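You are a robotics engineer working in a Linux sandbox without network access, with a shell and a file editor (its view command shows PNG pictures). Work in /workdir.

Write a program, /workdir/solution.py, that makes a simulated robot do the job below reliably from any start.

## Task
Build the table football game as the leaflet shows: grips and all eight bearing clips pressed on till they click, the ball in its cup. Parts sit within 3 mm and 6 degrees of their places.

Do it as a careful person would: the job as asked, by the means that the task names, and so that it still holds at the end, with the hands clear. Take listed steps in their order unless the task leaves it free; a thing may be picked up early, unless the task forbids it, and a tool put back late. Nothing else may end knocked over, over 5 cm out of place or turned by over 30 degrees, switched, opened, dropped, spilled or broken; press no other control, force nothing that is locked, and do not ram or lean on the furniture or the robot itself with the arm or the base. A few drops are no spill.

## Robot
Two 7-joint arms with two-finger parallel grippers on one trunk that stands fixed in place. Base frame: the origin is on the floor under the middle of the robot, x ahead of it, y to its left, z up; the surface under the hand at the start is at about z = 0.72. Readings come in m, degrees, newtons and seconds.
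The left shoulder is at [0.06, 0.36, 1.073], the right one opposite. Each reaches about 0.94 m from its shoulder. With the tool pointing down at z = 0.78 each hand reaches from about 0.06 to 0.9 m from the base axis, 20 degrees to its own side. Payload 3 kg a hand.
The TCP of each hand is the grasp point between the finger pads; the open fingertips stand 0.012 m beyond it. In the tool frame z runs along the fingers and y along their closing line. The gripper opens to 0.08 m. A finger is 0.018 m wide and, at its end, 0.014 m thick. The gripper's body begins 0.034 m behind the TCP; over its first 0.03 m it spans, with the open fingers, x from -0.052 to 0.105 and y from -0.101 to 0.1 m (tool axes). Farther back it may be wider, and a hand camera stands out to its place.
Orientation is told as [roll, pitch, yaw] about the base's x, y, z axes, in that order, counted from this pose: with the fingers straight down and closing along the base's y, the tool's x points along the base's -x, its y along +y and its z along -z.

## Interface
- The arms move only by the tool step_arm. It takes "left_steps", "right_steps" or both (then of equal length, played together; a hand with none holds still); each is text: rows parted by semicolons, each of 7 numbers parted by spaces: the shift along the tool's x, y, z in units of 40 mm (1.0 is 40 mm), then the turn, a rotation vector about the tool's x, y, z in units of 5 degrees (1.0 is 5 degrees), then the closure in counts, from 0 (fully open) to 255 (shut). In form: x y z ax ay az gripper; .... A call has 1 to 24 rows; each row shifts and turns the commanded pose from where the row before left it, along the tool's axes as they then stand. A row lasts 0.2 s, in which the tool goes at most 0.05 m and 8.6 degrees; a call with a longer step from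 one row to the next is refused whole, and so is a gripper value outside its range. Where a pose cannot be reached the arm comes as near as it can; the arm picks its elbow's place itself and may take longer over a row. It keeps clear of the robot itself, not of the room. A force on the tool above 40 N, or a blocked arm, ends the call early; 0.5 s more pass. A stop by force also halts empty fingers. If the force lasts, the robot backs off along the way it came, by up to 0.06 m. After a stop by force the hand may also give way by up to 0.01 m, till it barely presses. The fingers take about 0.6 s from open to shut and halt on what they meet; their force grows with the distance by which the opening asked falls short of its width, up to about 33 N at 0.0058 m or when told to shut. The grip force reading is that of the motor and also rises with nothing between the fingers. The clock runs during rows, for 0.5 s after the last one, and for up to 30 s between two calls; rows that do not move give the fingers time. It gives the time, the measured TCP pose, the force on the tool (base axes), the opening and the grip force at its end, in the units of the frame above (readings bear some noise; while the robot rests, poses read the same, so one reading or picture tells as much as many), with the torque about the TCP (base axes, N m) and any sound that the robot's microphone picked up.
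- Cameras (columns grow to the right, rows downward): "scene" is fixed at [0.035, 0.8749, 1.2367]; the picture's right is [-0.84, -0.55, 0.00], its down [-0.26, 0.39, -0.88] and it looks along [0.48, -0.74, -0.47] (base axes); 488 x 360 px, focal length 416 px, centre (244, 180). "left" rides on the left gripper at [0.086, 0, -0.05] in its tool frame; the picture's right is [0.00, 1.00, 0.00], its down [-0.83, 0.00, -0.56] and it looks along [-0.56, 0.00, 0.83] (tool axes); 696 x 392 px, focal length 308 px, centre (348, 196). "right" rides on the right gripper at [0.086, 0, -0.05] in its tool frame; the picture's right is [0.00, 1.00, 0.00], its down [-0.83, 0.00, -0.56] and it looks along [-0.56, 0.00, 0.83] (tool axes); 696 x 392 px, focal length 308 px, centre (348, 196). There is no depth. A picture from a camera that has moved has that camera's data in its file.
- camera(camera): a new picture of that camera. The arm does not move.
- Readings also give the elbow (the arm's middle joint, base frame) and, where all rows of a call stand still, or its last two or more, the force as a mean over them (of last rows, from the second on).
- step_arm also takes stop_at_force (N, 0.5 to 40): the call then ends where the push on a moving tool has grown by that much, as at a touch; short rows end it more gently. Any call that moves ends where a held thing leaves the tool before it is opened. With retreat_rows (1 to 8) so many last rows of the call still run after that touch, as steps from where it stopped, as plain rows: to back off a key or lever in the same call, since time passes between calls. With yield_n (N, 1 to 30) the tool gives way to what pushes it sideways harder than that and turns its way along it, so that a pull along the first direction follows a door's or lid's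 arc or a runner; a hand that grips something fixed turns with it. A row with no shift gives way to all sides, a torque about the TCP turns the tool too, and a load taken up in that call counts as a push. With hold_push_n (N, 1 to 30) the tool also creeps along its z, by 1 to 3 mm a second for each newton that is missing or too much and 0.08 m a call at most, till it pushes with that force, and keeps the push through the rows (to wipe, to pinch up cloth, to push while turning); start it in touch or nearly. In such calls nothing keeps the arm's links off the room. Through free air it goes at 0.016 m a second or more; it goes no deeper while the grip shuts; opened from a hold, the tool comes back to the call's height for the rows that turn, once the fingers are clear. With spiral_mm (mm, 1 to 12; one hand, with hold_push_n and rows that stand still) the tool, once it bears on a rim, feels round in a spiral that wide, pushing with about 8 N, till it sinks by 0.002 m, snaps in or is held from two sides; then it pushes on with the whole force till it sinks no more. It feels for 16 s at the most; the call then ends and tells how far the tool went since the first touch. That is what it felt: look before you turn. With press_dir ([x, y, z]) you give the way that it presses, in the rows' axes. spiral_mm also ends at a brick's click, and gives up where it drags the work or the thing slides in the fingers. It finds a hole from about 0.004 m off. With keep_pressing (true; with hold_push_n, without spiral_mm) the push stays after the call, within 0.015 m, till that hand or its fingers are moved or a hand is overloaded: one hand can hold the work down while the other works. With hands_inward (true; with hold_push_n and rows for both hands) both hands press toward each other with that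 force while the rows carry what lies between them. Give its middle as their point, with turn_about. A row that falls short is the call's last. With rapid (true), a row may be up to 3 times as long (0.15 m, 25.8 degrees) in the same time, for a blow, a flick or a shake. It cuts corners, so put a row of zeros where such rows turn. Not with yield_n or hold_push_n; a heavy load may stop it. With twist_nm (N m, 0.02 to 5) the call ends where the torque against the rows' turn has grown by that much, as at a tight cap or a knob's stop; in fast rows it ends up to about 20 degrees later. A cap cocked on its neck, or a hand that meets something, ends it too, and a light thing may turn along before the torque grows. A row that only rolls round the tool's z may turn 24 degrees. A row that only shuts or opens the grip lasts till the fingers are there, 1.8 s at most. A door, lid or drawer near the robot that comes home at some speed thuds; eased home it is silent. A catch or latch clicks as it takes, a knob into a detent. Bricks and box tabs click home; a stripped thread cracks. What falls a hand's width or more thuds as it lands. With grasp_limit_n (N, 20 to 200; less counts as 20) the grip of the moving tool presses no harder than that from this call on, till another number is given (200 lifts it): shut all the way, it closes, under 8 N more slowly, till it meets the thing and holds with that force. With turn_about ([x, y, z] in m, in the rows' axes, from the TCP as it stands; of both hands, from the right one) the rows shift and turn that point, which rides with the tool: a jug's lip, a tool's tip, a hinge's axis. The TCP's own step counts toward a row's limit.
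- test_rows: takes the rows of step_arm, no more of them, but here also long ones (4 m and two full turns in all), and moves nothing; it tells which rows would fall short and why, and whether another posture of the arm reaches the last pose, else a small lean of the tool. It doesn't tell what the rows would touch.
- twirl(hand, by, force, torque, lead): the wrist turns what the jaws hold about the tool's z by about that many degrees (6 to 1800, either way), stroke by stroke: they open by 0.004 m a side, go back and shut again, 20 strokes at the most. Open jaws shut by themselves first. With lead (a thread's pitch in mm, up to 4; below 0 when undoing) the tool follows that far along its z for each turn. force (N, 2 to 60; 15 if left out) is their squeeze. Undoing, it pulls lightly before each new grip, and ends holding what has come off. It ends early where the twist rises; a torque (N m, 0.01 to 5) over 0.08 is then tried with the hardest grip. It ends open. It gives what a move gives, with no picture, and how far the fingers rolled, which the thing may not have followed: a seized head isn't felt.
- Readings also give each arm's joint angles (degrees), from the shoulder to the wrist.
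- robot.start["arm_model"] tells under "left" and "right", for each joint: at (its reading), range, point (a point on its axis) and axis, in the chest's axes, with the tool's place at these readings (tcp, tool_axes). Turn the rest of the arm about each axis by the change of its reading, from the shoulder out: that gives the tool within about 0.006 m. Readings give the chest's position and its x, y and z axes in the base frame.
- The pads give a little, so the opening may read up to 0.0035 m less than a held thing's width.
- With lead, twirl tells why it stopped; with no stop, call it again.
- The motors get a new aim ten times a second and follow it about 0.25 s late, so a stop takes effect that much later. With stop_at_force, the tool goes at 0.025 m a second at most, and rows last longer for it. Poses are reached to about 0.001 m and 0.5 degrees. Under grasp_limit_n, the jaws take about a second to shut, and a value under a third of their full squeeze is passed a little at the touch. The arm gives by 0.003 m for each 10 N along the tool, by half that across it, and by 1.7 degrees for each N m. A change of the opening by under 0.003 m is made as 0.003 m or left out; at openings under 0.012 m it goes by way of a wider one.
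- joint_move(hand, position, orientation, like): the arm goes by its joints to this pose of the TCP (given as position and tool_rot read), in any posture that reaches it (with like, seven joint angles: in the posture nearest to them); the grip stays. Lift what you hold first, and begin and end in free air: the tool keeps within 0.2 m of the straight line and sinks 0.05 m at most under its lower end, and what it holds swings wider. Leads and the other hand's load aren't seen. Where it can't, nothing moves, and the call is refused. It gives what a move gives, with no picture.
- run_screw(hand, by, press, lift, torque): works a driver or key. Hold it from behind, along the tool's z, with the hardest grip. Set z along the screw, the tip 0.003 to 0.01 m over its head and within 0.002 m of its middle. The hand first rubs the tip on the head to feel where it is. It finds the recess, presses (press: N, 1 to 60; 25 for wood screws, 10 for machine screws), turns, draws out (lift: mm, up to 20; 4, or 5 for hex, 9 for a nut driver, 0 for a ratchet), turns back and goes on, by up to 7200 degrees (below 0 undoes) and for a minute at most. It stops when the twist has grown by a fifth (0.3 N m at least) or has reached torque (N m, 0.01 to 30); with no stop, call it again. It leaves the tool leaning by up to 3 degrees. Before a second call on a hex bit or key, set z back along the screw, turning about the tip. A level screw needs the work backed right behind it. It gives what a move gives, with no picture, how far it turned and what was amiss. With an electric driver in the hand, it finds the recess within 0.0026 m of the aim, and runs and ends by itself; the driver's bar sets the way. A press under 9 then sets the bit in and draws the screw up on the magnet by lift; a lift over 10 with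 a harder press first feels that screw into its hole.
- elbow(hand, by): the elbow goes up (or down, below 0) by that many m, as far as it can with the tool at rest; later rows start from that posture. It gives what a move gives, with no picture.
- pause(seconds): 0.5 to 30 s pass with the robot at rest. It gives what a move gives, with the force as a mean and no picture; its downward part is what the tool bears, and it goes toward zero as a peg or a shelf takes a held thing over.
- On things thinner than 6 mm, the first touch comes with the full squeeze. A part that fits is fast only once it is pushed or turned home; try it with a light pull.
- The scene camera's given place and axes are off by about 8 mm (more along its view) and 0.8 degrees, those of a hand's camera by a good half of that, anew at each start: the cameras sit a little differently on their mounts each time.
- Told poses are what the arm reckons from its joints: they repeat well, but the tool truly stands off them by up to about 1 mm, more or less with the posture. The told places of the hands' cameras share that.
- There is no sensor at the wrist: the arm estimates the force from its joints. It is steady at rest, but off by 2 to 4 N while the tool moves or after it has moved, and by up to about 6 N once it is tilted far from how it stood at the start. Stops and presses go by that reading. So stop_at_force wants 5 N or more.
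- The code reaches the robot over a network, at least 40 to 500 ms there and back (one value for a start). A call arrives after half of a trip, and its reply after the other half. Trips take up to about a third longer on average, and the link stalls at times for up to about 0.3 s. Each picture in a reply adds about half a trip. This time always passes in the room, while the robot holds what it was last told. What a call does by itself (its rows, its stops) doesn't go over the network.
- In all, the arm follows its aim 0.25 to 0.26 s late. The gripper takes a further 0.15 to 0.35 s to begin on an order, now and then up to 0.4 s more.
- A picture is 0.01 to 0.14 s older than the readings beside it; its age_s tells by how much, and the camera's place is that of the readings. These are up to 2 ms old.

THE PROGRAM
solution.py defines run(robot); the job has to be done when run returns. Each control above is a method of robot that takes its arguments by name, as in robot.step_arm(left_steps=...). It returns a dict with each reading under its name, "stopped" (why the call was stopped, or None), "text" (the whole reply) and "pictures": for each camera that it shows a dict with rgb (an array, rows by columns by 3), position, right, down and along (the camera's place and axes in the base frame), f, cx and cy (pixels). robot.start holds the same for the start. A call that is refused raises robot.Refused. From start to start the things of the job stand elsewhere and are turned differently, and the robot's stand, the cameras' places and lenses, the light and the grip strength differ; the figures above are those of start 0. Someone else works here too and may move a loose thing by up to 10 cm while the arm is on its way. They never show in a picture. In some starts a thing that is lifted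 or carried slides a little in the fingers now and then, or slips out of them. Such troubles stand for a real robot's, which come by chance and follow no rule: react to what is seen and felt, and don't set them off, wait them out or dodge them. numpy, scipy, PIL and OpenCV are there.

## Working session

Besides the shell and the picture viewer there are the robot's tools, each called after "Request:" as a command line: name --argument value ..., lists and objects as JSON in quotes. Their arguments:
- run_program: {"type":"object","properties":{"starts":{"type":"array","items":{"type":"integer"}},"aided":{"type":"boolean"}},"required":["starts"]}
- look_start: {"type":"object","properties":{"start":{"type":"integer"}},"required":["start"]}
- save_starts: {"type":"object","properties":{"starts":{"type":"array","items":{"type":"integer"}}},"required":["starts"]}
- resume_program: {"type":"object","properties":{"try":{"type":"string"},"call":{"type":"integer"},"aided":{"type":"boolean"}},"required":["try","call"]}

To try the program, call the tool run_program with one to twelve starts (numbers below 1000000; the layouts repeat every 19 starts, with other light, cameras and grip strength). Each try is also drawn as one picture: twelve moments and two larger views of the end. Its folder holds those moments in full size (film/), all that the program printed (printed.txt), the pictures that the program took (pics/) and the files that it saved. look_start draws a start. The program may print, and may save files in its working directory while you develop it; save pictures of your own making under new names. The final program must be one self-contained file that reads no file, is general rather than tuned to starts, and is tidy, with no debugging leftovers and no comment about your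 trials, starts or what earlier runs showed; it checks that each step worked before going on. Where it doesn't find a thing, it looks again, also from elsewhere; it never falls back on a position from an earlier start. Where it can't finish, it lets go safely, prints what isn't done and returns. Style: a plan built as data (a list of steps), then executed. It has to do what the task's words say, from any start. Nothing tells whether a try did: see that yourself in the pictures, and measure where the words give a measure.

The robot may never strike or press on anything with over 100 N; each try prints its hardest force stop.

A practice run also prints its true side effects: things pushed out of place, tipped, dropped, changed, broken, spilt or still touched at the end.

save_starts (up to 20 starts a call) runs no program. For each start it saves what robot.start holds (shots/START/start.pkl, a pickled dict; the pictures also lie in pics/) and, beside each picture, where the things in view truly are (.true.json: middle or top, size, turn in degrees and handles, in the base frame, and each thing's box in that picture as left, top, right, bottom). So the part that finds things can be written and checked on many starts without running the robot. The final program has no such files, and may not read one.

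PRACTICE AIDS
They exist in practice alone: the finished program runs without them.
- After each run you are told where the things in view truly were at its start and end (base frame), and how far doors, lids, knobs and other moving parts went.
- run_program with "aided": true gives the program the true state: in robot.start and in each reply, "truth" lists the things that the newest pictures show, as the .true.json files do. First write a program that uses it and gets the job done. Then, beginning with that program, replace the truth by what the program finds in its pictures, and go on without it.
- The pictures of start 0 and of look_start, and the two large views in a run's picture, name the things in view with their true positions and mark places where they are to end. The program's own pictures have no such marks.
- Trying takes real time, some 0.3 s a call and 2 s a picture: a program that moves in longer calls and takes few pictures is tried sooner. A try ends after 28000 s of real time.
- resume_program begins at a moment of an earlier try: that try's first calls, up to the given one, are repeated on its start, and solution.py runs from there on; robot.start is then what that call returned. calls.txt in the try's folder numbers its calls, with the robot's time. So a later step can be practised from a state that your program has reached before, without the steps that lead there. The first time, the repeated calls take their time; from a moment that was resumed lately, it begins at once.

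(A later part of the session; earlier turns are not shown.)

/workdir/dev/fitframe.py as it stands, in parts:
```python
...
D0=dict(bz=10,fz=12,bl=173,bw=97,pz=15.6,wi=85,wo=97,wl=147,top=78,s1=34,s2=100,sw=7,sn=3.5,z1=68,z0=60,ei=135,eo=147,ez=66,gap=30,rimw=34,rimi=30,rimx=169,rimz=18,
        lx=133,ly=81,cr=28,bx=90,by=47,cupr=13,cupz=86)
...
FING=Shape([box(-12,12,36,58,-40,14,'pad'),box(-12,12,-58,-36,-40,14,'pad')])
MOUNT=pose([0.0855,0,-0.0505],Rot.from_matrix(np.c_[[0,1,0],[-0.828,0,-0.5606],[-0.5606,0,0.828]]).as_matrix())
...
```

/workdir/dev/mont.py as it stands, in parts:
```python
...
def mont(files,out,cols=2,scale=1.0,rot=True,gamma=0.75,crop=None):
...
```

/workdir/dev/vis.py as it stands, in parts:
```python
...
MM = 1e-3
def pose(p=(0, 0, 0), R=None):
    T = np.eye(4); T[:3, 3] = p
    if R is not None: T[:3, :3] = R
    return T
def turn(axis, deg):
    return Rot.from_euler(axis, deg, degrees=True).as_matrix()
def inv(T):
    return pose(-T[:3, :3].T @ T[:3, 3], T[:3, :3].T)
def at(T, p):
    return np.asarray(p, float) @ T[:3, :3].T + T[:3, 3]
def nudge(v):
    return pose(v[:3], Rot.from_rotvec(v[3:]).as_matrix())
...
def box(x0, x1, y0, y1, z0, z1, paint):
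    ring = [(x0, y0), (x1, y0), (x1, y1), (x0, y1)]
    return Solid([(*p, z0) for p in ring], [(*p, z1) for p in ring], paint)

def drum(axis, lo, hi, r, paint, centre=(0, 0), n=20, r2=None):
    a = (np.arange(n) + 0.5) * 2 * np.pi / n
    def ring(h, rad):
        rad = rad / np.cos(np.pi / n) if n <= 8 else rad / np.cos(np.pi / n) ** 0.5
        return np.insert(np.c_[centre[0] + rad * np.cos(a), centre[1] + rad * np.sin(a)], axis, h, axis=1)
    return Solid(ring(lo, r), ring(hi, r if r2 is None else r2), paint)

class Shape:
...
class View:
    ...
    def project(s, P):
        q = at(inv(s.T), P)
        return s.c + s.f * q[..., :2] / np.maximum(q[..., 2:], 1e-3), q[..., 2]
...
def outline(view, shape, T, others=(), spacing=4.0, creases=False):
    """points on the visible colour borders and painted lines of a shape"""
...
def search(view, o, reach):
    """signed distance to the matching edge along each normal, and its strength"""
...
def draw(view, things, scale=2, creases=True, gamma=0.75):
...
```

View /workdir/tmp/a.png

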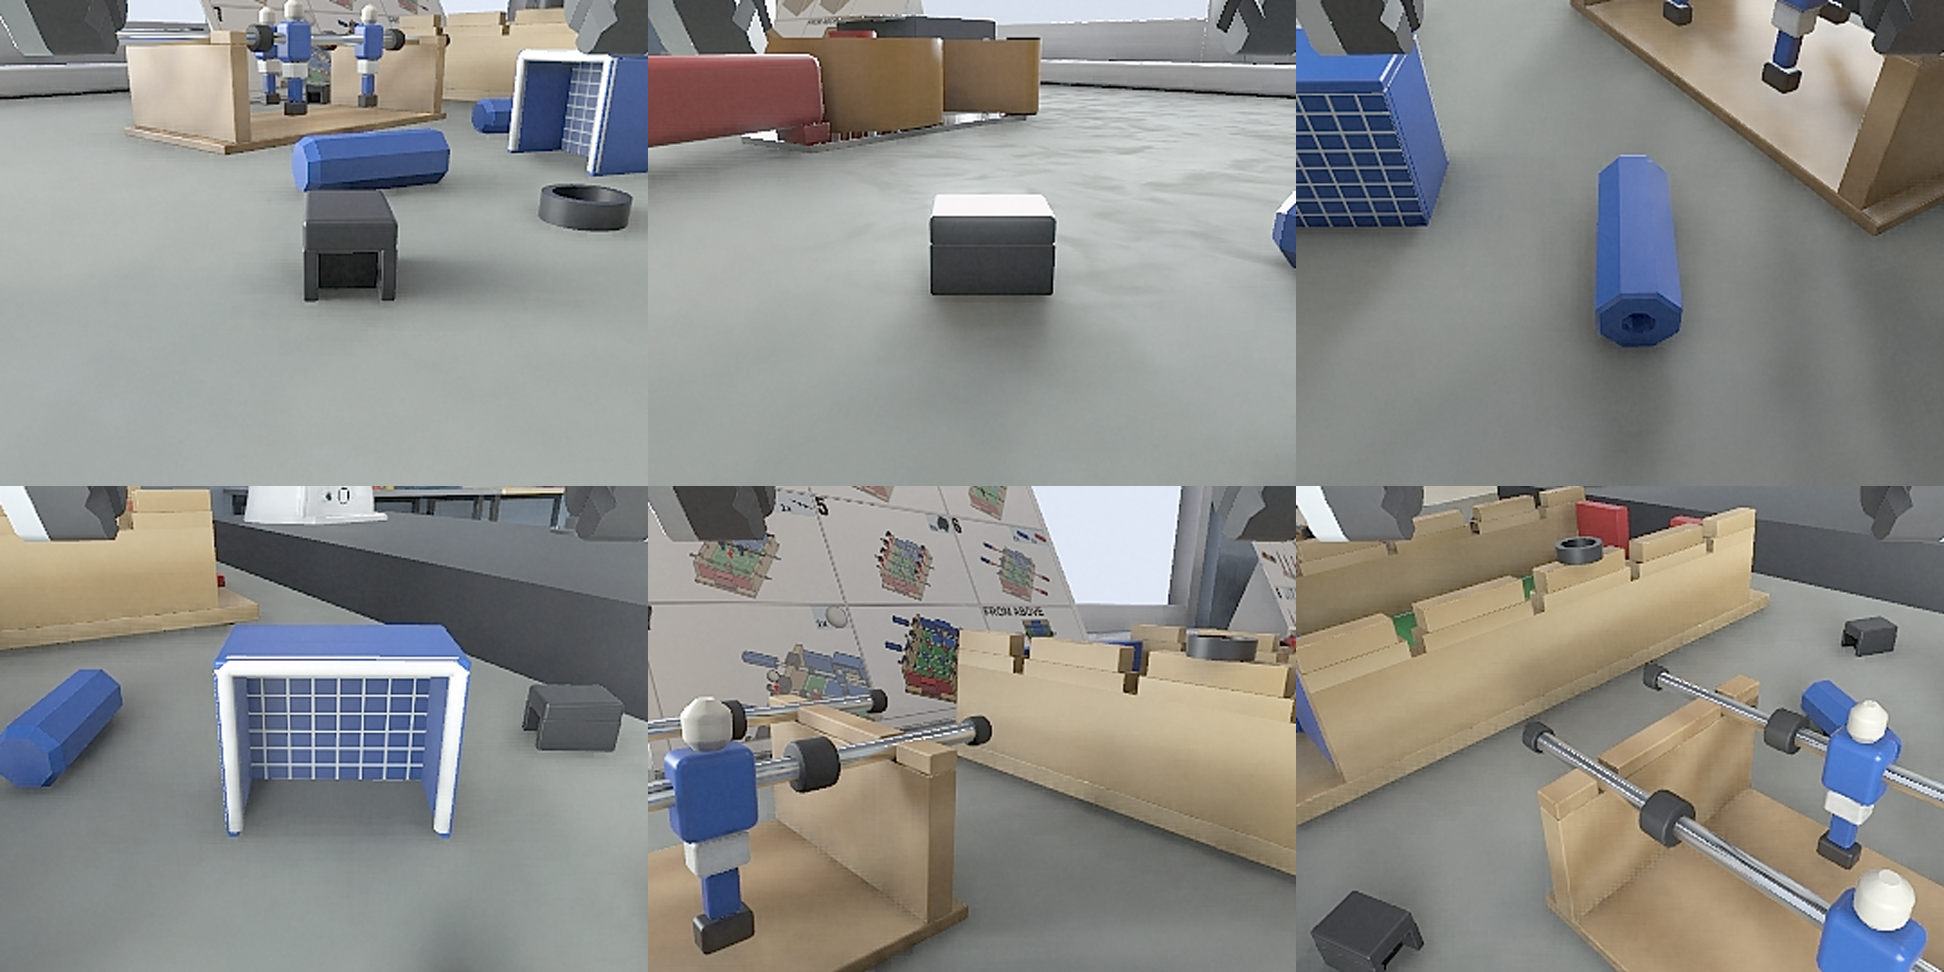

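View /workdir/tmp/b.png

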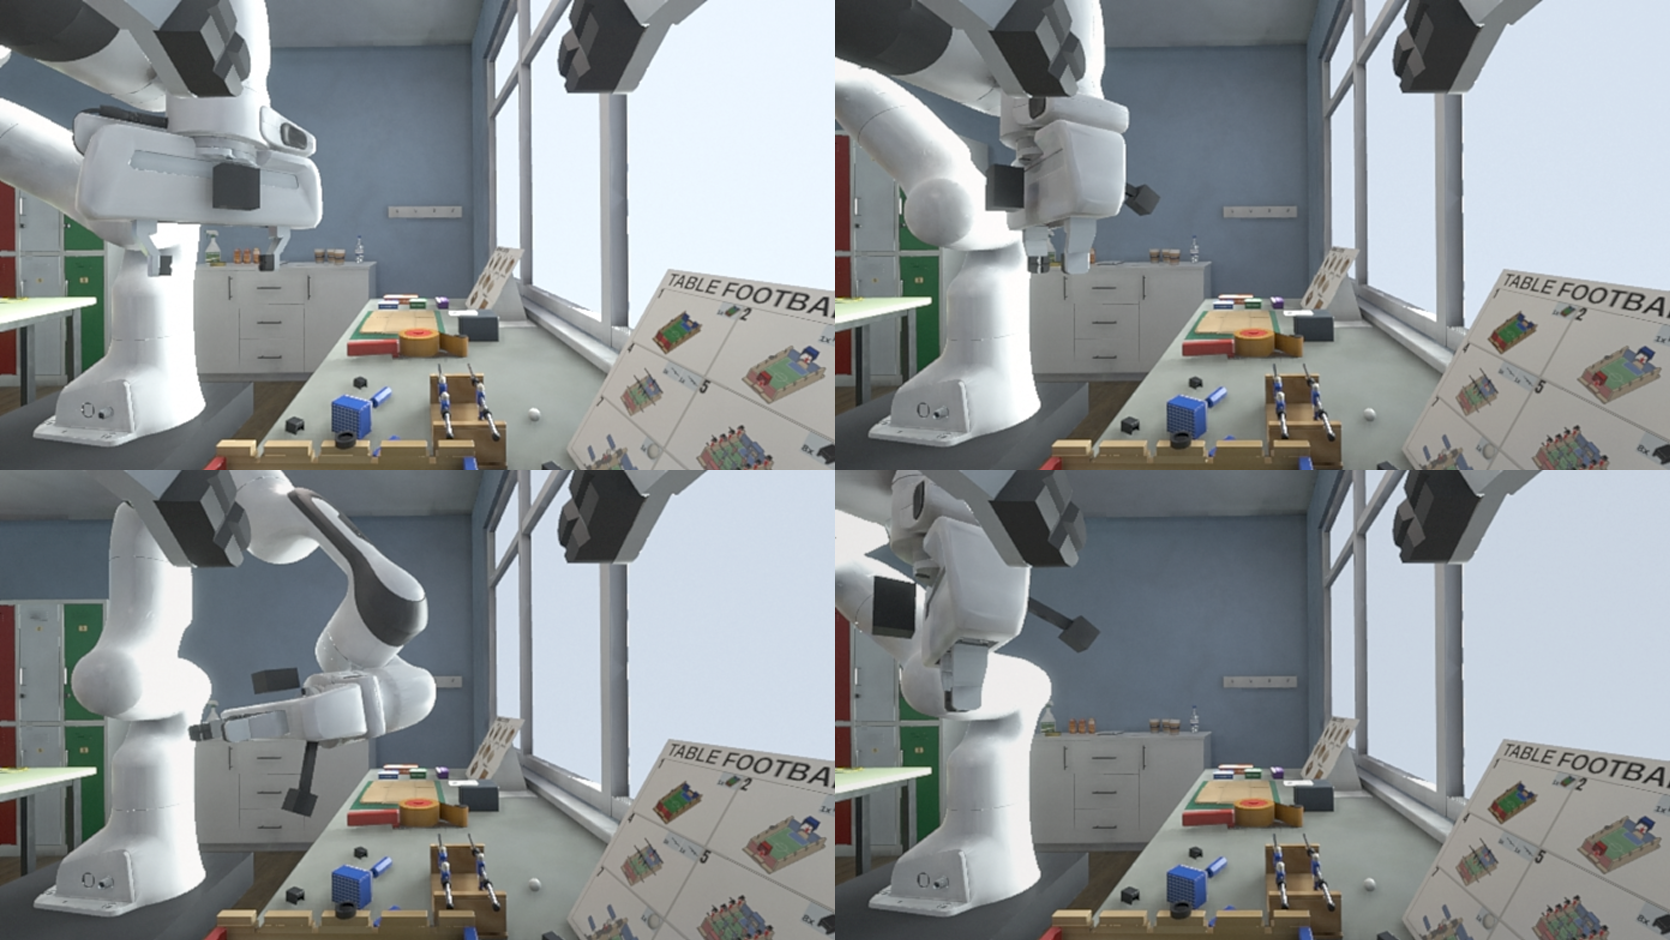

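```bash
cd /workdir; cut -c1-125 runs/006_start0/printed.txt | sed -n 19,30p; python3 -c "
import pickle
L=pickle.load(open('runs/006_start0/log.pkl','rb'))
for i,l in enumerate(L): print(i,[t['centre'] for t in l[3] if 'frame' in t['name']], l[1]['left_joint angles'], [x for x in l[1]['text'].split('\n') if 'allow' in x or 'short' in x])
"
```

```text
left t 49.6 cmd [0.4323 0.4593 0.92  ] got [0.4317, 0.459, 0.9201] [0.1, -21.1, -115.0] F [-1.4, 0.7, -0.7] w 0.0799 None []
left t 55.0 cmd [0.4469 0.2604 0.92  ] got [0.4473, 0.2598, 0.9192] [0.2, -11.0, 60.3] F [-0.8, -0.4, 0.4] w 0.0799 None []
left t 56.2 cmd [0.4469 0.2604 0.8032] got [0.4465, 0.26, 0.8028] [0.2, -11.1, 60.1] F [-0.3, -2.1, -0.2] w 0.0799 None []
left t 58.5 cmd [0.4469 0.2604 0.92  ] got [0.447, 0.2602, 0.92] [0.1, -11.0, 60.1] F [-1.1, -0.4, -1.5] w 0.0799 None []
left t 63.9 cmd [0.4087 0.3759 0.92  ] got [0.4085, 0.3762, 0.9199] [-0.1, -30.9, -119.0] F [-0.7, 1.9, 0.1] w 0.0799 None []
left t 65.2 cmd [0.4087 0.3759 0.8086] got [0.4084, 0.3758, 0.8085] [-0.2, -31.0, -118.8] F [-0.6, 1.8, -0.2] w 0.0799 None [
left t 67.5 cmd [0.4087 0.3759 0.92  ] got [0.4083, 0.376, 0.9199] [-0.1, -30.7, -118.7] F [-0.3, 2.0, -0.4] w 0.0799 None []
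left t 70.9 cmd [0.3678 0.3355 0.92  ] got [0.3817, 0.3485, 0.9199] [-3.1, -23.3, -21.9] F [-0.7, -0.5, 0.5] w 0.0799 None []
left t 72.1 cmd [0.3678 0.3355 0.814 ] got [0.3837, 0.3418, 0.8141] [-3.0, -23.4, -22.1] F [-1.6, -0.1, 0.5] w 0.0799 None []
left t 74.3 cmd [0.3678 0.3355 0.92  ] got [0.382, 0.3479, 0.9194] [-3.1, -23.2, -22.0] F [-0.4, 0.3, -2.2] w 0.0799 None []
left t 76.7 cmd [0.4172 0.3289 0.92  ] got [0.4128, 0.3102, 0.9225] [-0.3, 20.1, -73.2] F [-1.5, 0.6, 1.0] w 0.0799 None []
left t 77.9 cmd [0.4172 0.3289 0.8208] got [0.4153, 0.3034, 0.8239] [-0.2, 20.0, -73.1] F [-1.2, 0.3, 2.1] w 0.0799 None []
0 [[0.498, 0.045, 0.763]] [65.3, -38.4, -117.6, 162.1, 17.1, 6.3, -119.2] ["left joints allow a turn about the tool's z of: [150.0, -270.0]"]
1 [[0.498, 0.045, 0.763]] [-107.4, -52.1, 120.7, 158.3, 159.9, 24.4, -85.6] ["left joints allow a turn about the tool's z of: [190.0, -210.0]"]
2 [[0.498, 0.045, 0.763]] [-151.9, -17.9, 138.3, 157.1, 55.0, 14.7, -66.3] ["left joints allow a turn about the tool's z of: [150.0, -200.0]"]
3 [[0.498, 0.045, 0.763]] [-144.9, -18.5, 130.9, 166.2, -4.9, -1.5, -97.3] ["left joints allow a turn about the tool's z of: [150.0, -280.0]"]
4 [[0.498, 0.045, 0.763]] [-125.5, -40.1, 120.5, 138.5, 43.9, 50.4, -41.9] ["left joints allow a turn about the tool's z of: [190.0, -170.0]"]
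5 [[0.498, 0.045, 0.763]] [-67.0, 22.2, 43.3, 147.7, -2.9, 32.3, -136.0] ["left joints allow a turn about the tool's z of: [110.0, -280.0]"]
6 [[0.498, 0.045, 0.763]] [-71.9, -61.2, 108.2, 148.8, 82.4, 46.6, 28.5] ["left joints allow a turn about the tool's z of: [310.0, -90.0]"]
7 [[0.498, 0.045, 0.763]] [-64.0, 17.8, 49.7, 151.5, 14.2, 39.1, -144.7] ["left joints allow a turn about the tool's z of: [120.0, -270.0]"]
8 [[0.498, 0.045, 0.763]] [-75.4, -42.7, 99.1, 167.3, 118.7, 45.9, -103.7] ["left joints allow a turn about the tool's z of: [130.0, -250.0]"]
9 [[0.498, 0.045, 0.763]] [-73.9, -49.9, 104.5, 152.3, 53.2, 45.1, -91.7] ["left joints allow a turn about the tool's z of: [170.0, -220.0]"]
10 [[0.498, 0.045, 0.763]] [-102.0, -61.8, 107.4, 100.7, 39.5, 89.2, -52.9] ["left joints allow a turn about the tool's z of: [180.0, -180.0]"]
11 [[0.498, 0.045, 0.763]] [-92.0, -29.0, 103.3, 155.4, 120.0, 50.4, -132.5] ["left joints allow a turn about the tool's z of: [110.0, -260.0]"]
12 [[0.498, 0.045, 0.763]] [-128.2, -42.1, 122.8, 111.1, 55.4, 73.9, -166.8] ["left joints allow a turn about the tool's z of: [50.0, -290.0]"]
13 [[0.498, 0.045, 0.763]] [-118.8, -27.0, 137.5, 121.1, 21.4, 54.5, -208.7] ["left joints allow a turn about the tool's z of: [0.0, -350.0]"]
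14 [[0.415, 0.083, 0.763]] [-108.0, -52.3, 127.9, 106.6, 41.0, 45.3, -101.9] ["left joints allow a turn about the tool's z of: [130.0, -230.0]"]
15 [[0.415, 0.083, 0.763]] [-18.9, -58.9, 60.4, 152.9, 54.2, 73.1, -38.8] ["right joints allow a turn about the tool's z of: [230.0, -170.0]"]
16 [[0.415, 0.083, 0.763]] [-5.2, -44.4, 50.4, 154.9, 41.0, 60.5, -118.5] ["right joints allow a turn about the tool's z of: [230.0, -170.0]"]
17 [[0.415, 0.083, 0.763]] [-7.6, -0.2, 22.7, 145.8, 62.4, 98.3, -153.0] ["right joints allow a turn about the tool's z of: [230.0, -170.0]"]
18 [[0.415, 0.083, 0.763]] [-1.2, -50.5, 52.6, 150.3, 43.3, 68.9, -110.9] ["right joints allow a turn about the tool's z of: [230.0, -170.0]"]
```

```bash
cd /workdir; cat > dev/fitdims.py <<'EOF'
import sys,pickle; sys.path.insert(0,'/workdir/dev')
from vis import *; from mont import mont
from fitframe import FING, MOUNT
FIX0=nudge(np.array([4.99,-1.45,1.30,-2.38,-2.26,1.67])*MM)
def fit_dims(build,D0,T0,views,psig,dsig=2.,reaches=(10,8,6,5,4,3,2.5,2,2),vs=0.2,creases=True):
    keys=list(D0); nd=len(keys); n=len(views); base=[v.T.copy() for v in views]
    x0=np.r_[[D0[k] for k in keys],np.zeros(6+3*n)]; x=x0.copy()
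    sig=np.r_[np.full(nd,dsig),psig,np.full(3*n,vs)]
    def setv(x):
        for i,v in enumerate(views): v.T=pose(x[nd+6+3*i:nd+9+3*i]*MM)@base[i]
        return build(type('D',(),dict(zip(keys,x)))),T0@nudge(x[nd:nd+6]*MM)
    for it,reach in enumerate(reaches):
        sh,T=setv(x); obs=[]
        for v in views:
            o=outline(v,sh,T,creases=creases and it>3,spacing=2); off,st=search(v,o,reach); ok=st>6
            obs.append((o['e'][ok],o['t'][ok],o['nor'][ok],((o['uv']*o['nor']).sum(1)+off)[ok],np.where((o['paint'][:,0]==o['paint'][:,1])&~o['line'],0.5,1)[ok]))
        def res(x):
            sh,T=setv(x); r=[]
            for v,(e,t,nor,m,w) in zip(views,obs):
                P=sh.edges[e,0]+(sh.edges[e,1]-sh.edges[e,0])*t[:,None]
                r.append(w*((v.project(at(T,P))[0]*nor).sum(1)-m))
            return np.concatenate(r)
        r=res(x); J=np.stack([(res(x+0.01*np.eye(len(x))[k])-r)/0.01 for k in range(len(x))],1)
        dx=np.zeros(len(x)); sg=sig.copy()
        if it<2: sg[:nd]=0.05
        for k in range(6):
            w=1/(1+((r+J@dx)/(reach/5))**2)/2
            dx=np.linalg.solve(J.T@(J*w[:,None])+np.diag(1/sg**2),-J.T@(w*r)-(x-x0)/sg**2)
        x+=dx
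    print(len(r),np.median(np.abs(r+J@dx)),{k:round(float(v),2) for k,v in zip(keys,x)},x[nd:nd+6].round(2))
    return setv(x)
def crop(v,things,T,half=60,scale=4):
    im=draw(v,things,scale=scale,gamma=0.7); c=v.project(T[:3,3])[0]
    x,y=int(np.clip(c[0],half,696-half)),int(np.clip(c[1],half,392-half))
    return im[(y-half)*scale:(y+half)*scale,(x-half)*scale:(x+half)*scale]
if __name__=='__main__':
    LOG=pickle.load(open('/workdir/runs/006_start0/log.pkl','rb'))
    def V(*idx):
        vs=[View(LOG[i][2],FIX0) for i in idx]
        for v in vs: v.around=[(FING,v.told@inv(MOUNT))]
        return vs
    ims=[]
    flat=[2,2,1e-3,1e-3,1e-3,30]
    def clip(g): return Shape([box(-g.l,g.l,-g.w,g.w,g.z1,g.h,'black'),box(-g.l,g.l,g.wi,g.w,0,g.z1,'black'),box(-g.l,g.l,-g.w,-g.wi,0,g.z1,'black'),box(-g.tl,g.tl,-g.tw,g.tw,g.tz,g.z1,'black')])
    vs=V(0,2,3); sh,T=fit_dims(clip,dict(l=13,w=9.5,h=18,z1=11,wi=6.5,tl=6.5,tw=6,tz=1),pose([0.377,0.519,0.72],turn('z',-46)),vs,flat)
    ims+=[crop(v,[(sh,T)],T) for v in vs]
    def grip(g): return Shape([drum(0,-g.l+g.c,g.l,g.r,'blue',n=8),drum(0,-g.l,-g.l+g.c,g.r2,'blue',n=8,r2=g.r), drum(0,g.l-1,g.l+.02,g.hr,'black',n=12)])
    vs=V(4,5,2); sh,T=fit_dims(grip,dict(l=28,c=3,r=9.8,r2=8,hr=3.5),pose([0.427,0.448,0.7298],turn('z',-110)),vs,[2,2,1,1e-3,1e-3,200],reaches=(20,15,10,8,6,4,3,2,2))
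    print(T); ims+=[crop(v,[(sh,T)],T,80,3) for v in vs[:2]]
    def goal(g): return Shape([box(-g.d,g.d2,-g.w,g.w,g.z1,g.h,'blue'),box(-g.d,g.d2,g.wi,g.w,0,g.z1,'blue'),box(-g.d,g.d2,-g.w,-g.wi,0,g.z1,'blue'),box(-g.d,-g.di,-g.wi,g.wi,0,g.z1,'blue'),
       drum(2,0,g.ph,g.pr,'white',(g.px,g.py),n=12),drum(2,0,g.ph,g.pr,'white',(g.px,-g.py),n=12),drum(1,-g.py,g.py,g.pr,'white',(g.px,g.ph),n=12)])
    vs=V(7,8,9,4); sh,T=fit_dims(goal,dict(d=16.5,d2=15.5,w=29,h=48,z1=45,wi=26,di=13.5,ph=46,pr=2,px=14.5,py=27),pose([0.391,0.344,0.72],turn('z',61)),vs,flat)
    ims+=[crop(v,[(sh,T)],T@pose([0,0,.024]),120,2) for v in vs[:3]]
    mont(ims,'/workdir/tmp/a.png',4,1,gamma=1)
EOF
python3 dev/fitdims.py
```

```text
725 0.14776650541370773 {'l': 12.95, 'w': 9.32, 'h': 15.99, 'z1': 15.71, 'wi': 6.69, 'tl': 6.75, 'tw': 6.26, 'tz': 0.04} [ 0.49 -0.26  0.    0.    0.    2.52]
840 0.0739757975766934 {'l': 27.88, 'c': 3.84, 'r': 10.01, 'r2': 7.91, 'hr': 3.5} [  0.07   0.92  -0.24   0.     0.   -66.99]
[[-4.04157735e-01  9.14689305e-01 -1.06830495e-10  4.27840791e-01]
 [-9.14689305e-01 -4.04157735e-01 -4.48858456e-11  4.47616011e-01]
 [-8.42329739e-11  7.95757499e-11  1.00000000e+00  7.29556435e-01]
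 [ 0.00000000e+00  0.00000000e+00  0.00000000e+00  1.00000000e+00]]
3082 0.33792510010633586 {'d': 16.6, 'd2': 15.89, 'w': 28.67, 'h': 47.54, 'z1': 43.67, 'wi': 25.97, 'di': 14.07, 'ph': 45.73, 'pr': 1.62, 'px': 15.28, 'py': 26.8} [ 0.5   0.14 -0.    0.    0.   -4.95]
```

View /workdir/tmp/a.png

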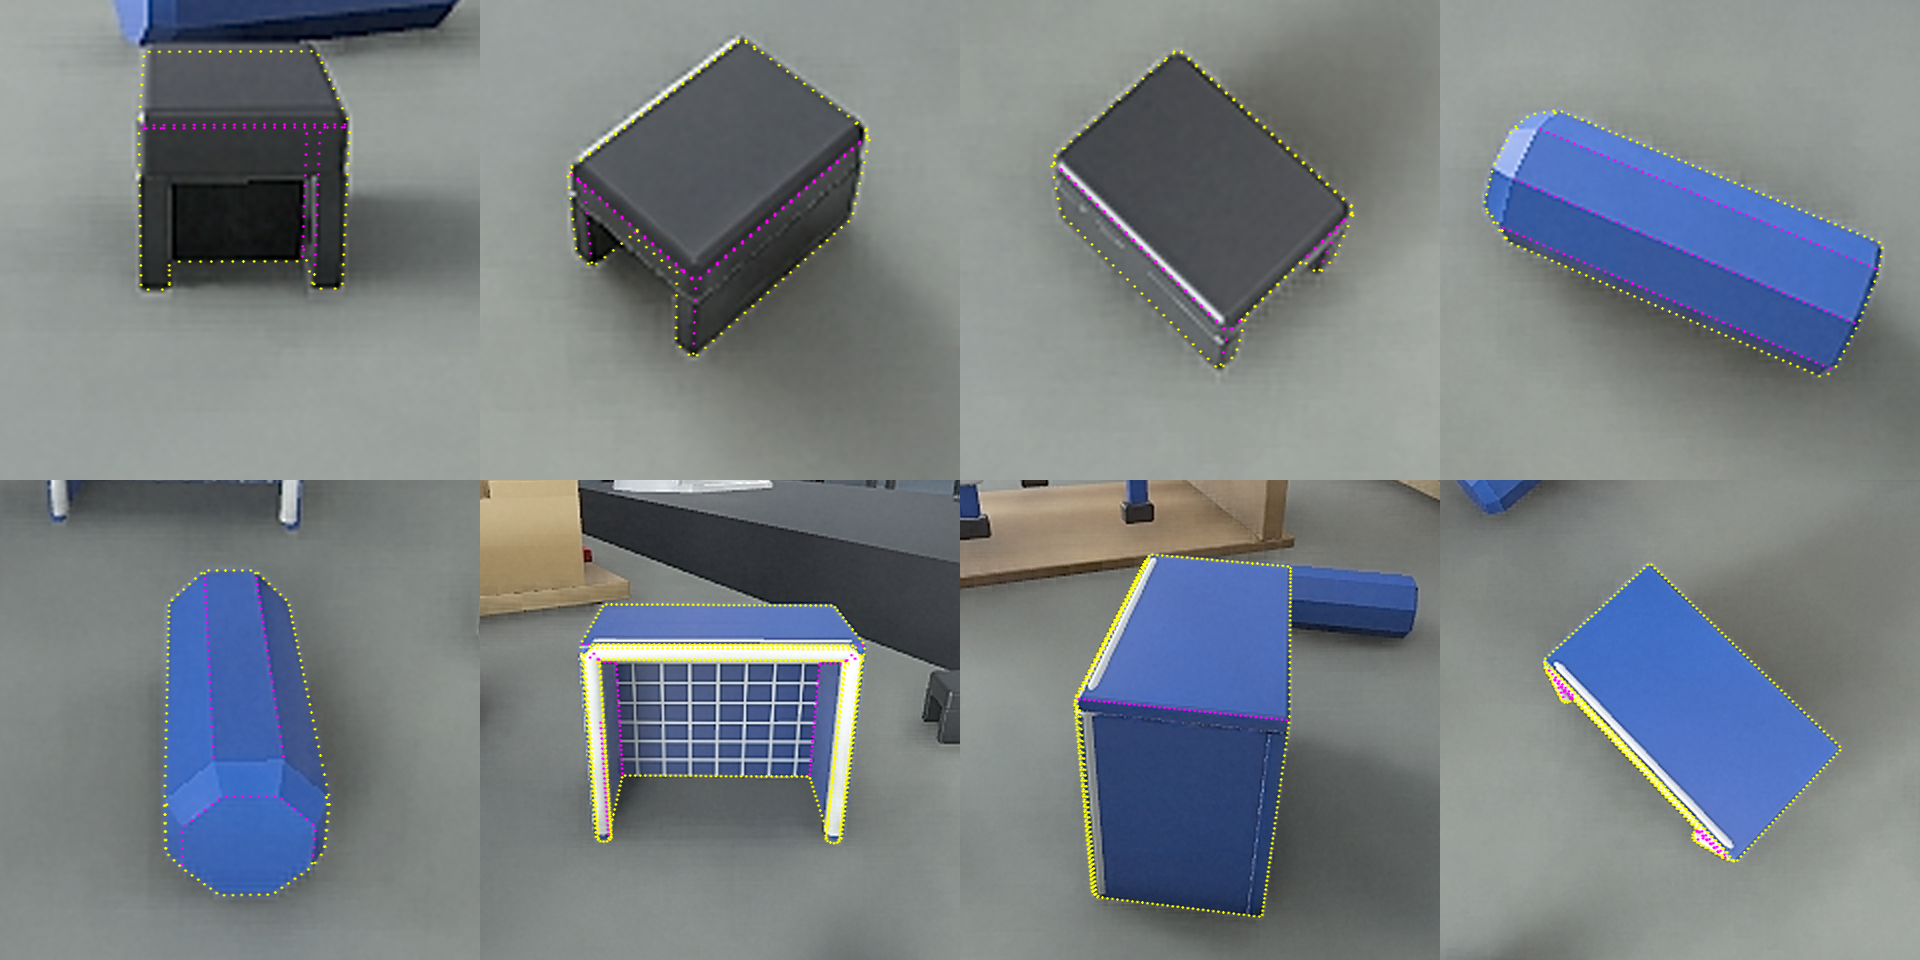

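```bash
cd /workdir; cat > tmp/f1.py <<'EOF'
import sys,pickle; sys.path.insert(0,'/workdir/dev')
from fitdims import *
LOG=pickle.load(open('/workdir/runs/005_start0/log.pkl','rb'))
for i in range(15,21): print(LOG[i][1]['left_grip_width'],LOG[i][1]['left_finger_force'])
ims=[]
for i,(x0,x1) in ((15,(150,290)),(17,(215,355)),(19,(278,418))):
    im=LOG[i][2]['rgb'][270:392,x0:x1,::-1]
    im=cv2.resize((255*(im/255.)**0.6).astype(np.uint8),None,fx=4.5,fy=4.5,interpolation=cv2.INTER_CUBIC); ims.append(im)
L6=pickle.load(open('/workdir/runs/006_start0/log.pkl','rb'))
for i,(x0,x1,y0) in ((15,(90,230,130)),(16,(130,270,130)),(18,(50,190,110))):
    im=L6[i][2]['rgb'][::-1,::-1][y0:y0+122,x0:x1,::-1]
    im=cv2.resize(im,None,fx=4.5,fy=4.5,interpolation=cv2.INTER_CUBIC); ims.append(im)
mont(ims,'tmp/a.png',3,1,rot=False,gamma=1)
EOF
python3 tmp/f1.py
```

```text
0.0799 0.0
0.0601 0.0
0.0399 0.1
0.0201 0.0
0.0 25.4
0.0799 0.1
```

View /workdir/tmp/a.png

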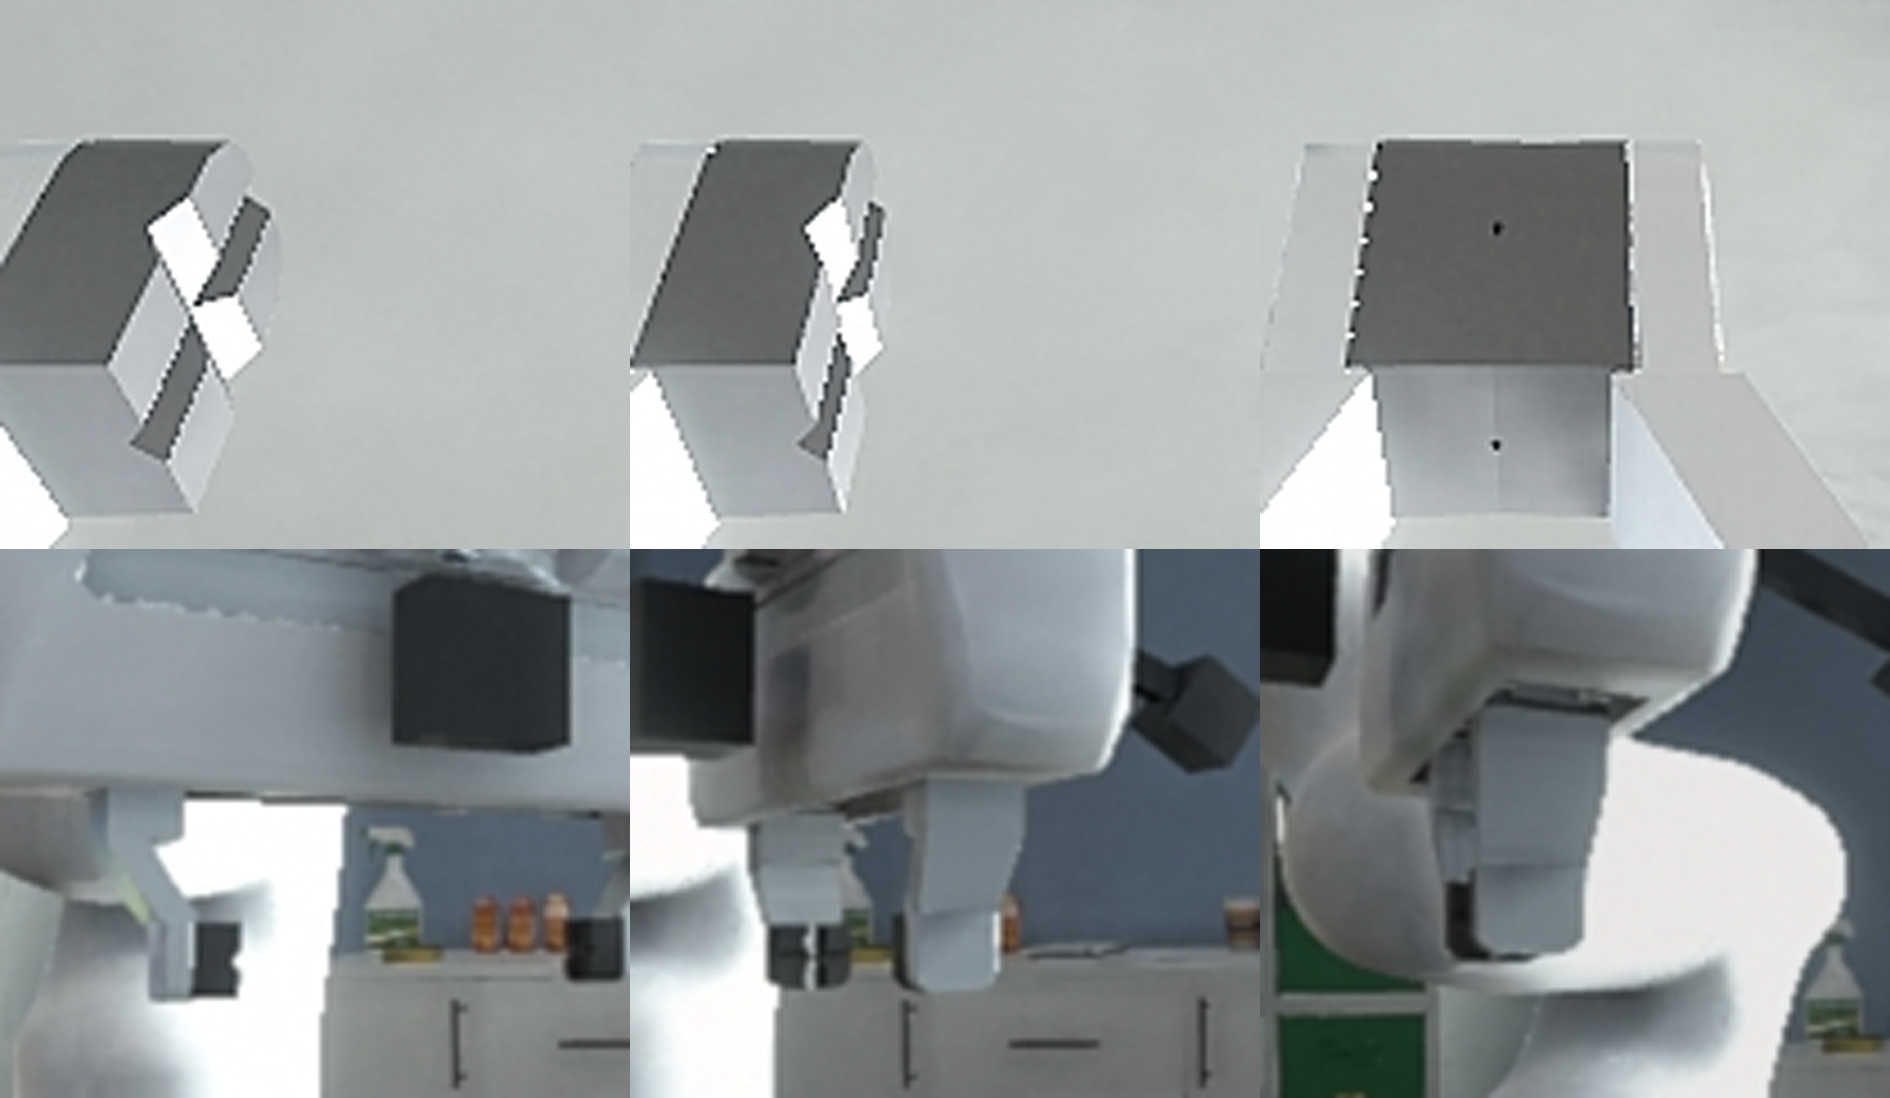

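```bash
cd /workdir; cat > dev/arm.py <<'EOF'
from vis import *
DOWN = np.diag([-1.0, 1.0, -1.0])
MOUNT = pose([0.0855, 0, -0.0505], Rot.from_matrix(np.c_[[0, 1, 0], [-0.828, 0, -0.5606], [-0.5606, 0, 0.828]]).as_matrix())
def tool(p, yaw=0, pitch=0):
    return pose(p, turn('z', yaw) @ turn('y', pitch) @ DOWN)
def gazing(target, dist, yaw, slant):
    T = tool([0, 0, 0], yaw, 34.1 - slant); C = T @ MOUNT
    T[:3, 3] = np.array(target) - dist * C[:3, 2] - C[:3, 3]
    return T
class Chain:
    def __init__(s, model, chest):
        s.zero, s.range = np.radians(model['at']), np.radians(model['range'])
        s.axis, s.point = np.array(model['axis']), np.array(model['point']) + chest
        s.axis /= np.linalg.norm(s.axis, axis=1, keepdims=True)
        s.tool = pose(np.array(model['tcp']) + chest, Rot.from_matrix(np.array(model['tool_axes']).T).as_matrix())
    def forward(s, Q):
        R, p = np.tile(np.eye(3), (len(Q), 1, 1)), np.zeros((len(Q), 3))
        axes, points = [], []
        for j in range(7):
            axes.append(R @ s.axis[j]); points.append(R @ s.point[j] + p)
            R = R @ Rot.from_rotvec(np.outer(Q[:, j] - s.zero[j], s.axis[j])).as_matrix()
            p = points[-1] - R @ s.point[j]
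        T = np.tile(np.eye(4), (len(Q), 1, 1)); T[:, :3, :3], T[:, :3, 3] = R, p
        return T @ s.tool, np.stack(axes, 1), np.stack(points, 1)
    def strain(s, Q):
        lo = np.maximum(0, 1 - (Q - s.range[:, 0]) / 0.4); hi = np.maximum(0, 1 - (s.range[:, 1] - Q) / 0.4)
        w = np.array([0.1, 0, 0.25, 0, 0.25, 0, 0])
        return (w * Q ** 2 + 4 * (lo ** 3 + hi ** 3)).sum(1), 2 * w * Q + 30 * (hi ** 2 - lo ** 2)
    def settle(s, goals, Q, rounds=40):
        for k in range(rounds):
            T, axes, points = s.forward(Q)
            e = np.c_[goals[:, :3, 3] - T[:, :3, 3], 0.3 * Rot.from_matrix(goals[:, :3, :3] @ T[:, :3, :3].transpose(0, 2, 1)).as_rotvec()]
            J = np.concatenate([np.cross(axes, T[:, None, :3, 3] - points), 0.3 * axes], 2).transpose(0, 2, 1)
            Jp = J.transpose(0, 2, 1) @ np.linalg.inv(J @ J.transpose(0, 2, 1) + 1e-5 * np.eye(6))
            g = -np.clip(0.08 * s.strain(Q)[1], -0.2, 0.2)[..., None] * (k < rounds - 5)
            dq = (Jp @ (e[..., None] - J @ g) + g)[..., 0]
            Q = np.clip(Q + dq / np.maximum(1, np.abs(dq).max(1, keepdims=True) / 0.4), *(s.range + [0.03, -0.03]).T)
        return Q, np.where(np.linalg.norm(e, axis=1) < 0.002, s.strain(Q)[0], np.inf)
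    def solve(s, goal):
        seeds = np.radians([[a, -20 if a else 0, -a, 130, c, 50, d] for a, c in ((0, 0), (60, -60), (-60, 60)) for d in (-160, -45, 70)])
        Q, cost = s.settle(np.tile(goal, (len(seeds), 1, 1)), seeds)
        k = cost.argmin()
        return Q[k], cost[k]
def euler(T):
    return Rot.from_matrix(T[:3, :3] @ DOWN).as_euler('xyz', degrees=True)
if __name__=='__main__':
    import pickle,time
    np.set_printoptions(precision=1,suppress=True)
    d=pickle.load(open('/workdir/shots/0/start.pkl','rb'))
    c=Chain(d['arm_model']['left'],d['chest position'])
    for p in ([0.5,0.3,0.9],[0.297,0.347,0.74],[0.297,0.347,0.86],[0.6,0.0,0.8],[0.9,0.35,0.74],[0.5,-0.22,0.74]):
        for yaw in (0,60,90,120,150,180,-90):
            t=time.time(); q,cost=c.solve(tool(p,yaw)); print(p,yaw,np.degrees(q),round(cost,2),'elbow',c.forward(q[None])[2][0,3].round(2).tolist(),round(time.time()-t,3))
EOF
python3 dev/arm.py
```

```text
[0.5, 0.3, 0.9] 0 [  5.1   0.    2.6 148.   -0.   32.    7.7] 0.0 elbow [0.14, 0.35, 1.39] 0.015
[0.5, 0.3, 0.9] 60 [  4.9   0.1   2.9 148.   -0.   32.   67.7] 0.0 elbow [0.14, 0.35, 1.39] 0.013
[0.5, 0.3, 0.9] 90 [  4.8   0.1   2.9 148.   -0.   32.   97.7] 0.0 elbow [0.14, 0.35, 1.39] 0.013
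[0.5, 0.3, 0.9] 120 [-81.4 -25.   93.  145.5  40.4  40.6  99. ] 0.99 elbow [0.12, 0.21, 1.36] 0.013
[0.5, 0.3, 0.9] 150 [  97.6  -10.6  -92.2  147.4  -19.3   33.7 -188.4] 0.97 elbow [0.15, 0.41, 1.38] 0.013
[0.5, 0.3, 0.9] 180 [   5.3    0.     2.4  148.    -0.    32.  -172.3] 0.0 elbow [0.14, 0.35, 1.39] 0.013
[0.5, 0.3, 0.9] -90 [  5.4   0.    2.4 148.   -0.   32.  -82.3] 0.0 elbow [0.14, 0.35, 1.39] 0.013
[0.297, 0.347, 0.74] 0 [-79.1 -50.4 121.7 167.1 111.1  44.6 -63.4] 3.63 elbow [0.08, 0.08, 1.24] 0.013
[0.297, 0.347, 0.74] 60 [ -16.3   23.     1.8  157.5 -126.4    0.9 -188.2] 1.32 elbow [0.25, 0.41, 1.33] 0.013
[0.297, 0.347, 0.74] 90 [ 102.7  -35.3 -130.8  165.1 -109.6   27.6 -192.1] 3.54 elbow [0.17, 0.57, 1.3] 0.013
[0.297, 0.347, 0.74] 120 [-79.1 -50.5 121.7 167.1 111.1  44.7  56.6] 3.63 elbow [0.08, 0.08, 1.24] 0.013
[0.297, 0.347, 0.74] 150 [-79.  -50.6 121.7 167.1 111.1  44.8  86.6] 3.63 elbow [0.08, 0.08, 1.24] 0.013
[0.297, 0.347, 0.74] 180 [  84.6  -51.1 -121.5  167.2 -111.2   45.4 -110.8] 3.68 elbow [0.1, 0.64, 1.24] 0.013
[0.297, 0.347, 0.74] -90 [ -78.9  -50.7  121.6  167.2  111.1   44.9 -153.3] 3.64 elbow [0.08, 0.08, 1.24] 0.012
[0.297, 0.347, 0.86] 0 [ -5.2 -38.2  20.1 172.3  23.9  31.5  -9.8] inf elbow [-0.07, 0.32, 1.37] 0.011
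[0.297, 0.347, 0.86] 60 [  51.2  -78.4  -87.5  172.3  -87.1   78.  -207.3] inf elbow [-0.07, 0.65, 1.14] 0.011
[0.297, 0.347, 0.86] 90 [  51.   -73.   -85.2  172.3  -84.8   72.9 -207.3] inf elbow [-0.06, 0.64, 1.17] 0.01
[0.297, 0.347, 0.86] 120 [  45.5  -52.2  -73.1  172.3  -72.9   52.3 -194.7] inf elbow [-0.05, 0.58, 1.29] 0.01
[0.297, 0.347, 0.86] 150 [  18.2  -37.3  -32.7  172.3  -37.2   32.7 -186.3] inf elbow [-0.06, 0.44, 1.37] 0.011
[0.297, 0.347, 0.86] 180 [   3.   -39.4    0.2  172.3    0.2   31.1 -177. ] inf elbow [-0.08, 0.37, 1.37] 0.014
[0.297, 0.347, 0.86] -90 [ -0.4 -39.2   9.1 172.3  11.   31.2 -92.8] inf elbow [-0.08, 0.35, 1.37] 0.012
[0.6, 0.0, 0.8] 0 [ 28.4  39.6   5.6 103.6  -5.9  37.   37.4] 0.03 elbow [0.29, 0.23, 1.26] 0.011
[0.6, 0.0, 0.8] 60 [ 29.2  39.6   4.7 103.6  -5.   37.   96.8] 0.03 elbow [0.29, 0.22, 1.26] 0.012
[0.6, 0.0, 0.8] 90 [ 65.8  46.9 -35.1 101.7  37.5  43.7 101.1] 0.38 elbow [0.22, 0.13, 1.24] 0.012
[0.6, 0.0, 0.8] 120 [   9.8   43.3   25.5  102.6  -27.2   40.4 -189.6] 0.12 elbow [0.32, 0.28, 1.25] 0.012
[0.6, 0.0, 0.8] 150 [  26.2   39.8    7.8  103.6   -8.3   37.2 -171.1] 0.03 elbow [0.29, 0.23, 1.26] 0.012
[0.6, 0.0, 0.8] 180 [  26.5   39.8    7.5  103.6   -8.    37.2 -141.3] 0.03 elbow [0.29, 0.23, 1.26] 0.012
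[0.6, 0.0, 0.8] -90 [ 29.4  39.6   4.5 103.7  -4.8  37.  -53.3] 0.03 elbow [0.29, 0.22, 1.26] 0.011
[0.9, 0.35, 0.74] 0 [ 0.5 91.8  1.  14.2 -1.  74.   0.8] inf elbow [0.37, 0.36, 0.98] 0.012
[0.9, 0.35, 0.74] 60 [  -5.6   76.9   15.7   44.8  -18.1   61.2 -207.3] inf elbow [0.39, 0.37, 1.07] 0.012
[0.9, 0.35, 0.74] 90 [  -8.1   79.9   20.6   38.7  -23.1   64.1 -207.3] inf elbow [0.39, 0.38, 1.05] 0.012
[0.9, 0.35, 0.74] 120 [  -6.5   74.3   10.6   47.7  -12.5   59.1 -207.3] inf elbow [0.39, 0.38, 1.08] 0.012
[0.9, 0.35, 0.74] 150 [  -2.    74.4    4.6   46.3   -5.3   59.4 -206.6] inf elbow [0.39, 0.36, 1.08] 0.012
[0.9, 0.35, 0.74] 180 [   0.7   74.3   -0.1   46.3    0.1   59.3 -179.4] inf elbow [0.39, 0.36, 1.08] 0.012
[0.9, 0.35, 0.74] -90 [  1.1  74.3  -0.8  46.3   0.9  59.3 -89.6] inf elbow [0.39, 0.35, 1.08] 0.013
[0.5, -0.22, 0.74] 0 [47.5 59.3  6.9 76.8 -8.5 44.4 57.1] 0.08 elbow [0.26, 0.12, 1.16] 0.012
[0.5, -0.22, 0.74] 60 [ 68.2  61.6 -20.4  76.   24.9  46.8 100.5] 0.25 elbow [0.2, 0.08, 1.16] 0.012
[0.5, -0.22, 0.74] 90 [  23.8   69.6   41.5   74.   -49.6   54.6 -194.9] 0.56 elbow [0.33, 0.18, 1.13] 0.013
[0.5, -0.22, 0.74] 120 [  46.2   59.5    8.6   76.7  -10.6   44.6 -181.8] 0.08 elbow [0.27, 0.12, 1.16] 0.013
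[0.5, -0.22, 0.74] 150 [  48.9   59.1    5.    76.9   -6.2   44.3 -154. ] 0.08 elbow [0.26, 0.12, 1.16] 0.013
[0.5, -0.22, 0.74] 180 [  50.9   59.     2.4   76.9   -3.    44.1 -125.7] 0.08 elbow [0.25, 0.11, 1.17] 0.013
[0.5, -0.22, 0.74] -90 [ 48.3  59.2   5.8  76.9  -7.2  44.3 -33.5] 0.08 elbow [0.26, 0.12, 1.16] 0.013
```

```bash
cd /workdir; cat > solution.py <<'EOF'
import sys,pickle; sys.path.insert(0,'/workdir/dev')
from arm import *
def run(robot):
    np.set_printoptions(precision=3,suppress=True)
    LOG=[]
    C=np.array([t for t in robot.start['truth'] if 'frame' in t['name']][0]['centre'])
    def go(side,T,snap=True):
        ch=Chain(robot.start['arm_model'][side],robot.start['chest position'])
        q,c=ch.solve(T)
        try: r=robot.joint_move(hand=side,position=T[:3,3].tolist(),orientation=euler(T).tolist(),like=np.degrees(q).tolist())
        except robot.Refused as e:
            print('REFUSED',e); return
        print(side,r['t'],np.degrees(q).round(0),round(c,2),np.round(r[side+'_joint angles']-np.degrees(q)),(r[side+'_position']-T[:3,3])*1e3,r['stopped'])
        if not LOG: print(r['text'][:200], '...', r['text'][-200:])
        if snap:
            r2=robot.pause(seconds=0.5)
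            k=robot.camera(camera=side); LOG.append((side,{a:b for a,b in r2.items() if a!='pictures'},k['pictures'][side],k['truth']))
    for side,s in (('right',-1),('left',1)):
        go(side,gazing([0.5,s*0.38,0.72],0.43,0,0))
        go(side,gazing([0.7,s*0.38,0.72],0.45,0,0))
    go('right',tool([0.45,-0.45,1.05]),False)
    for side,s in (('left',1),('right',-1)):
        go(side,gazing(C,0.36,0,0))
        go(side,gazing(C,0.30,-s*85,25))
        go(side,gazing(C,0.32,-s*150,10))
        go(side,gazing(C,0.29,s*40,36))
        go(side,tool([0.45,s*0.45,1.05]),False)
    pickle.dump(LOG,open('log.pkl','wb'))
EOF
```

```text
(no output)
```

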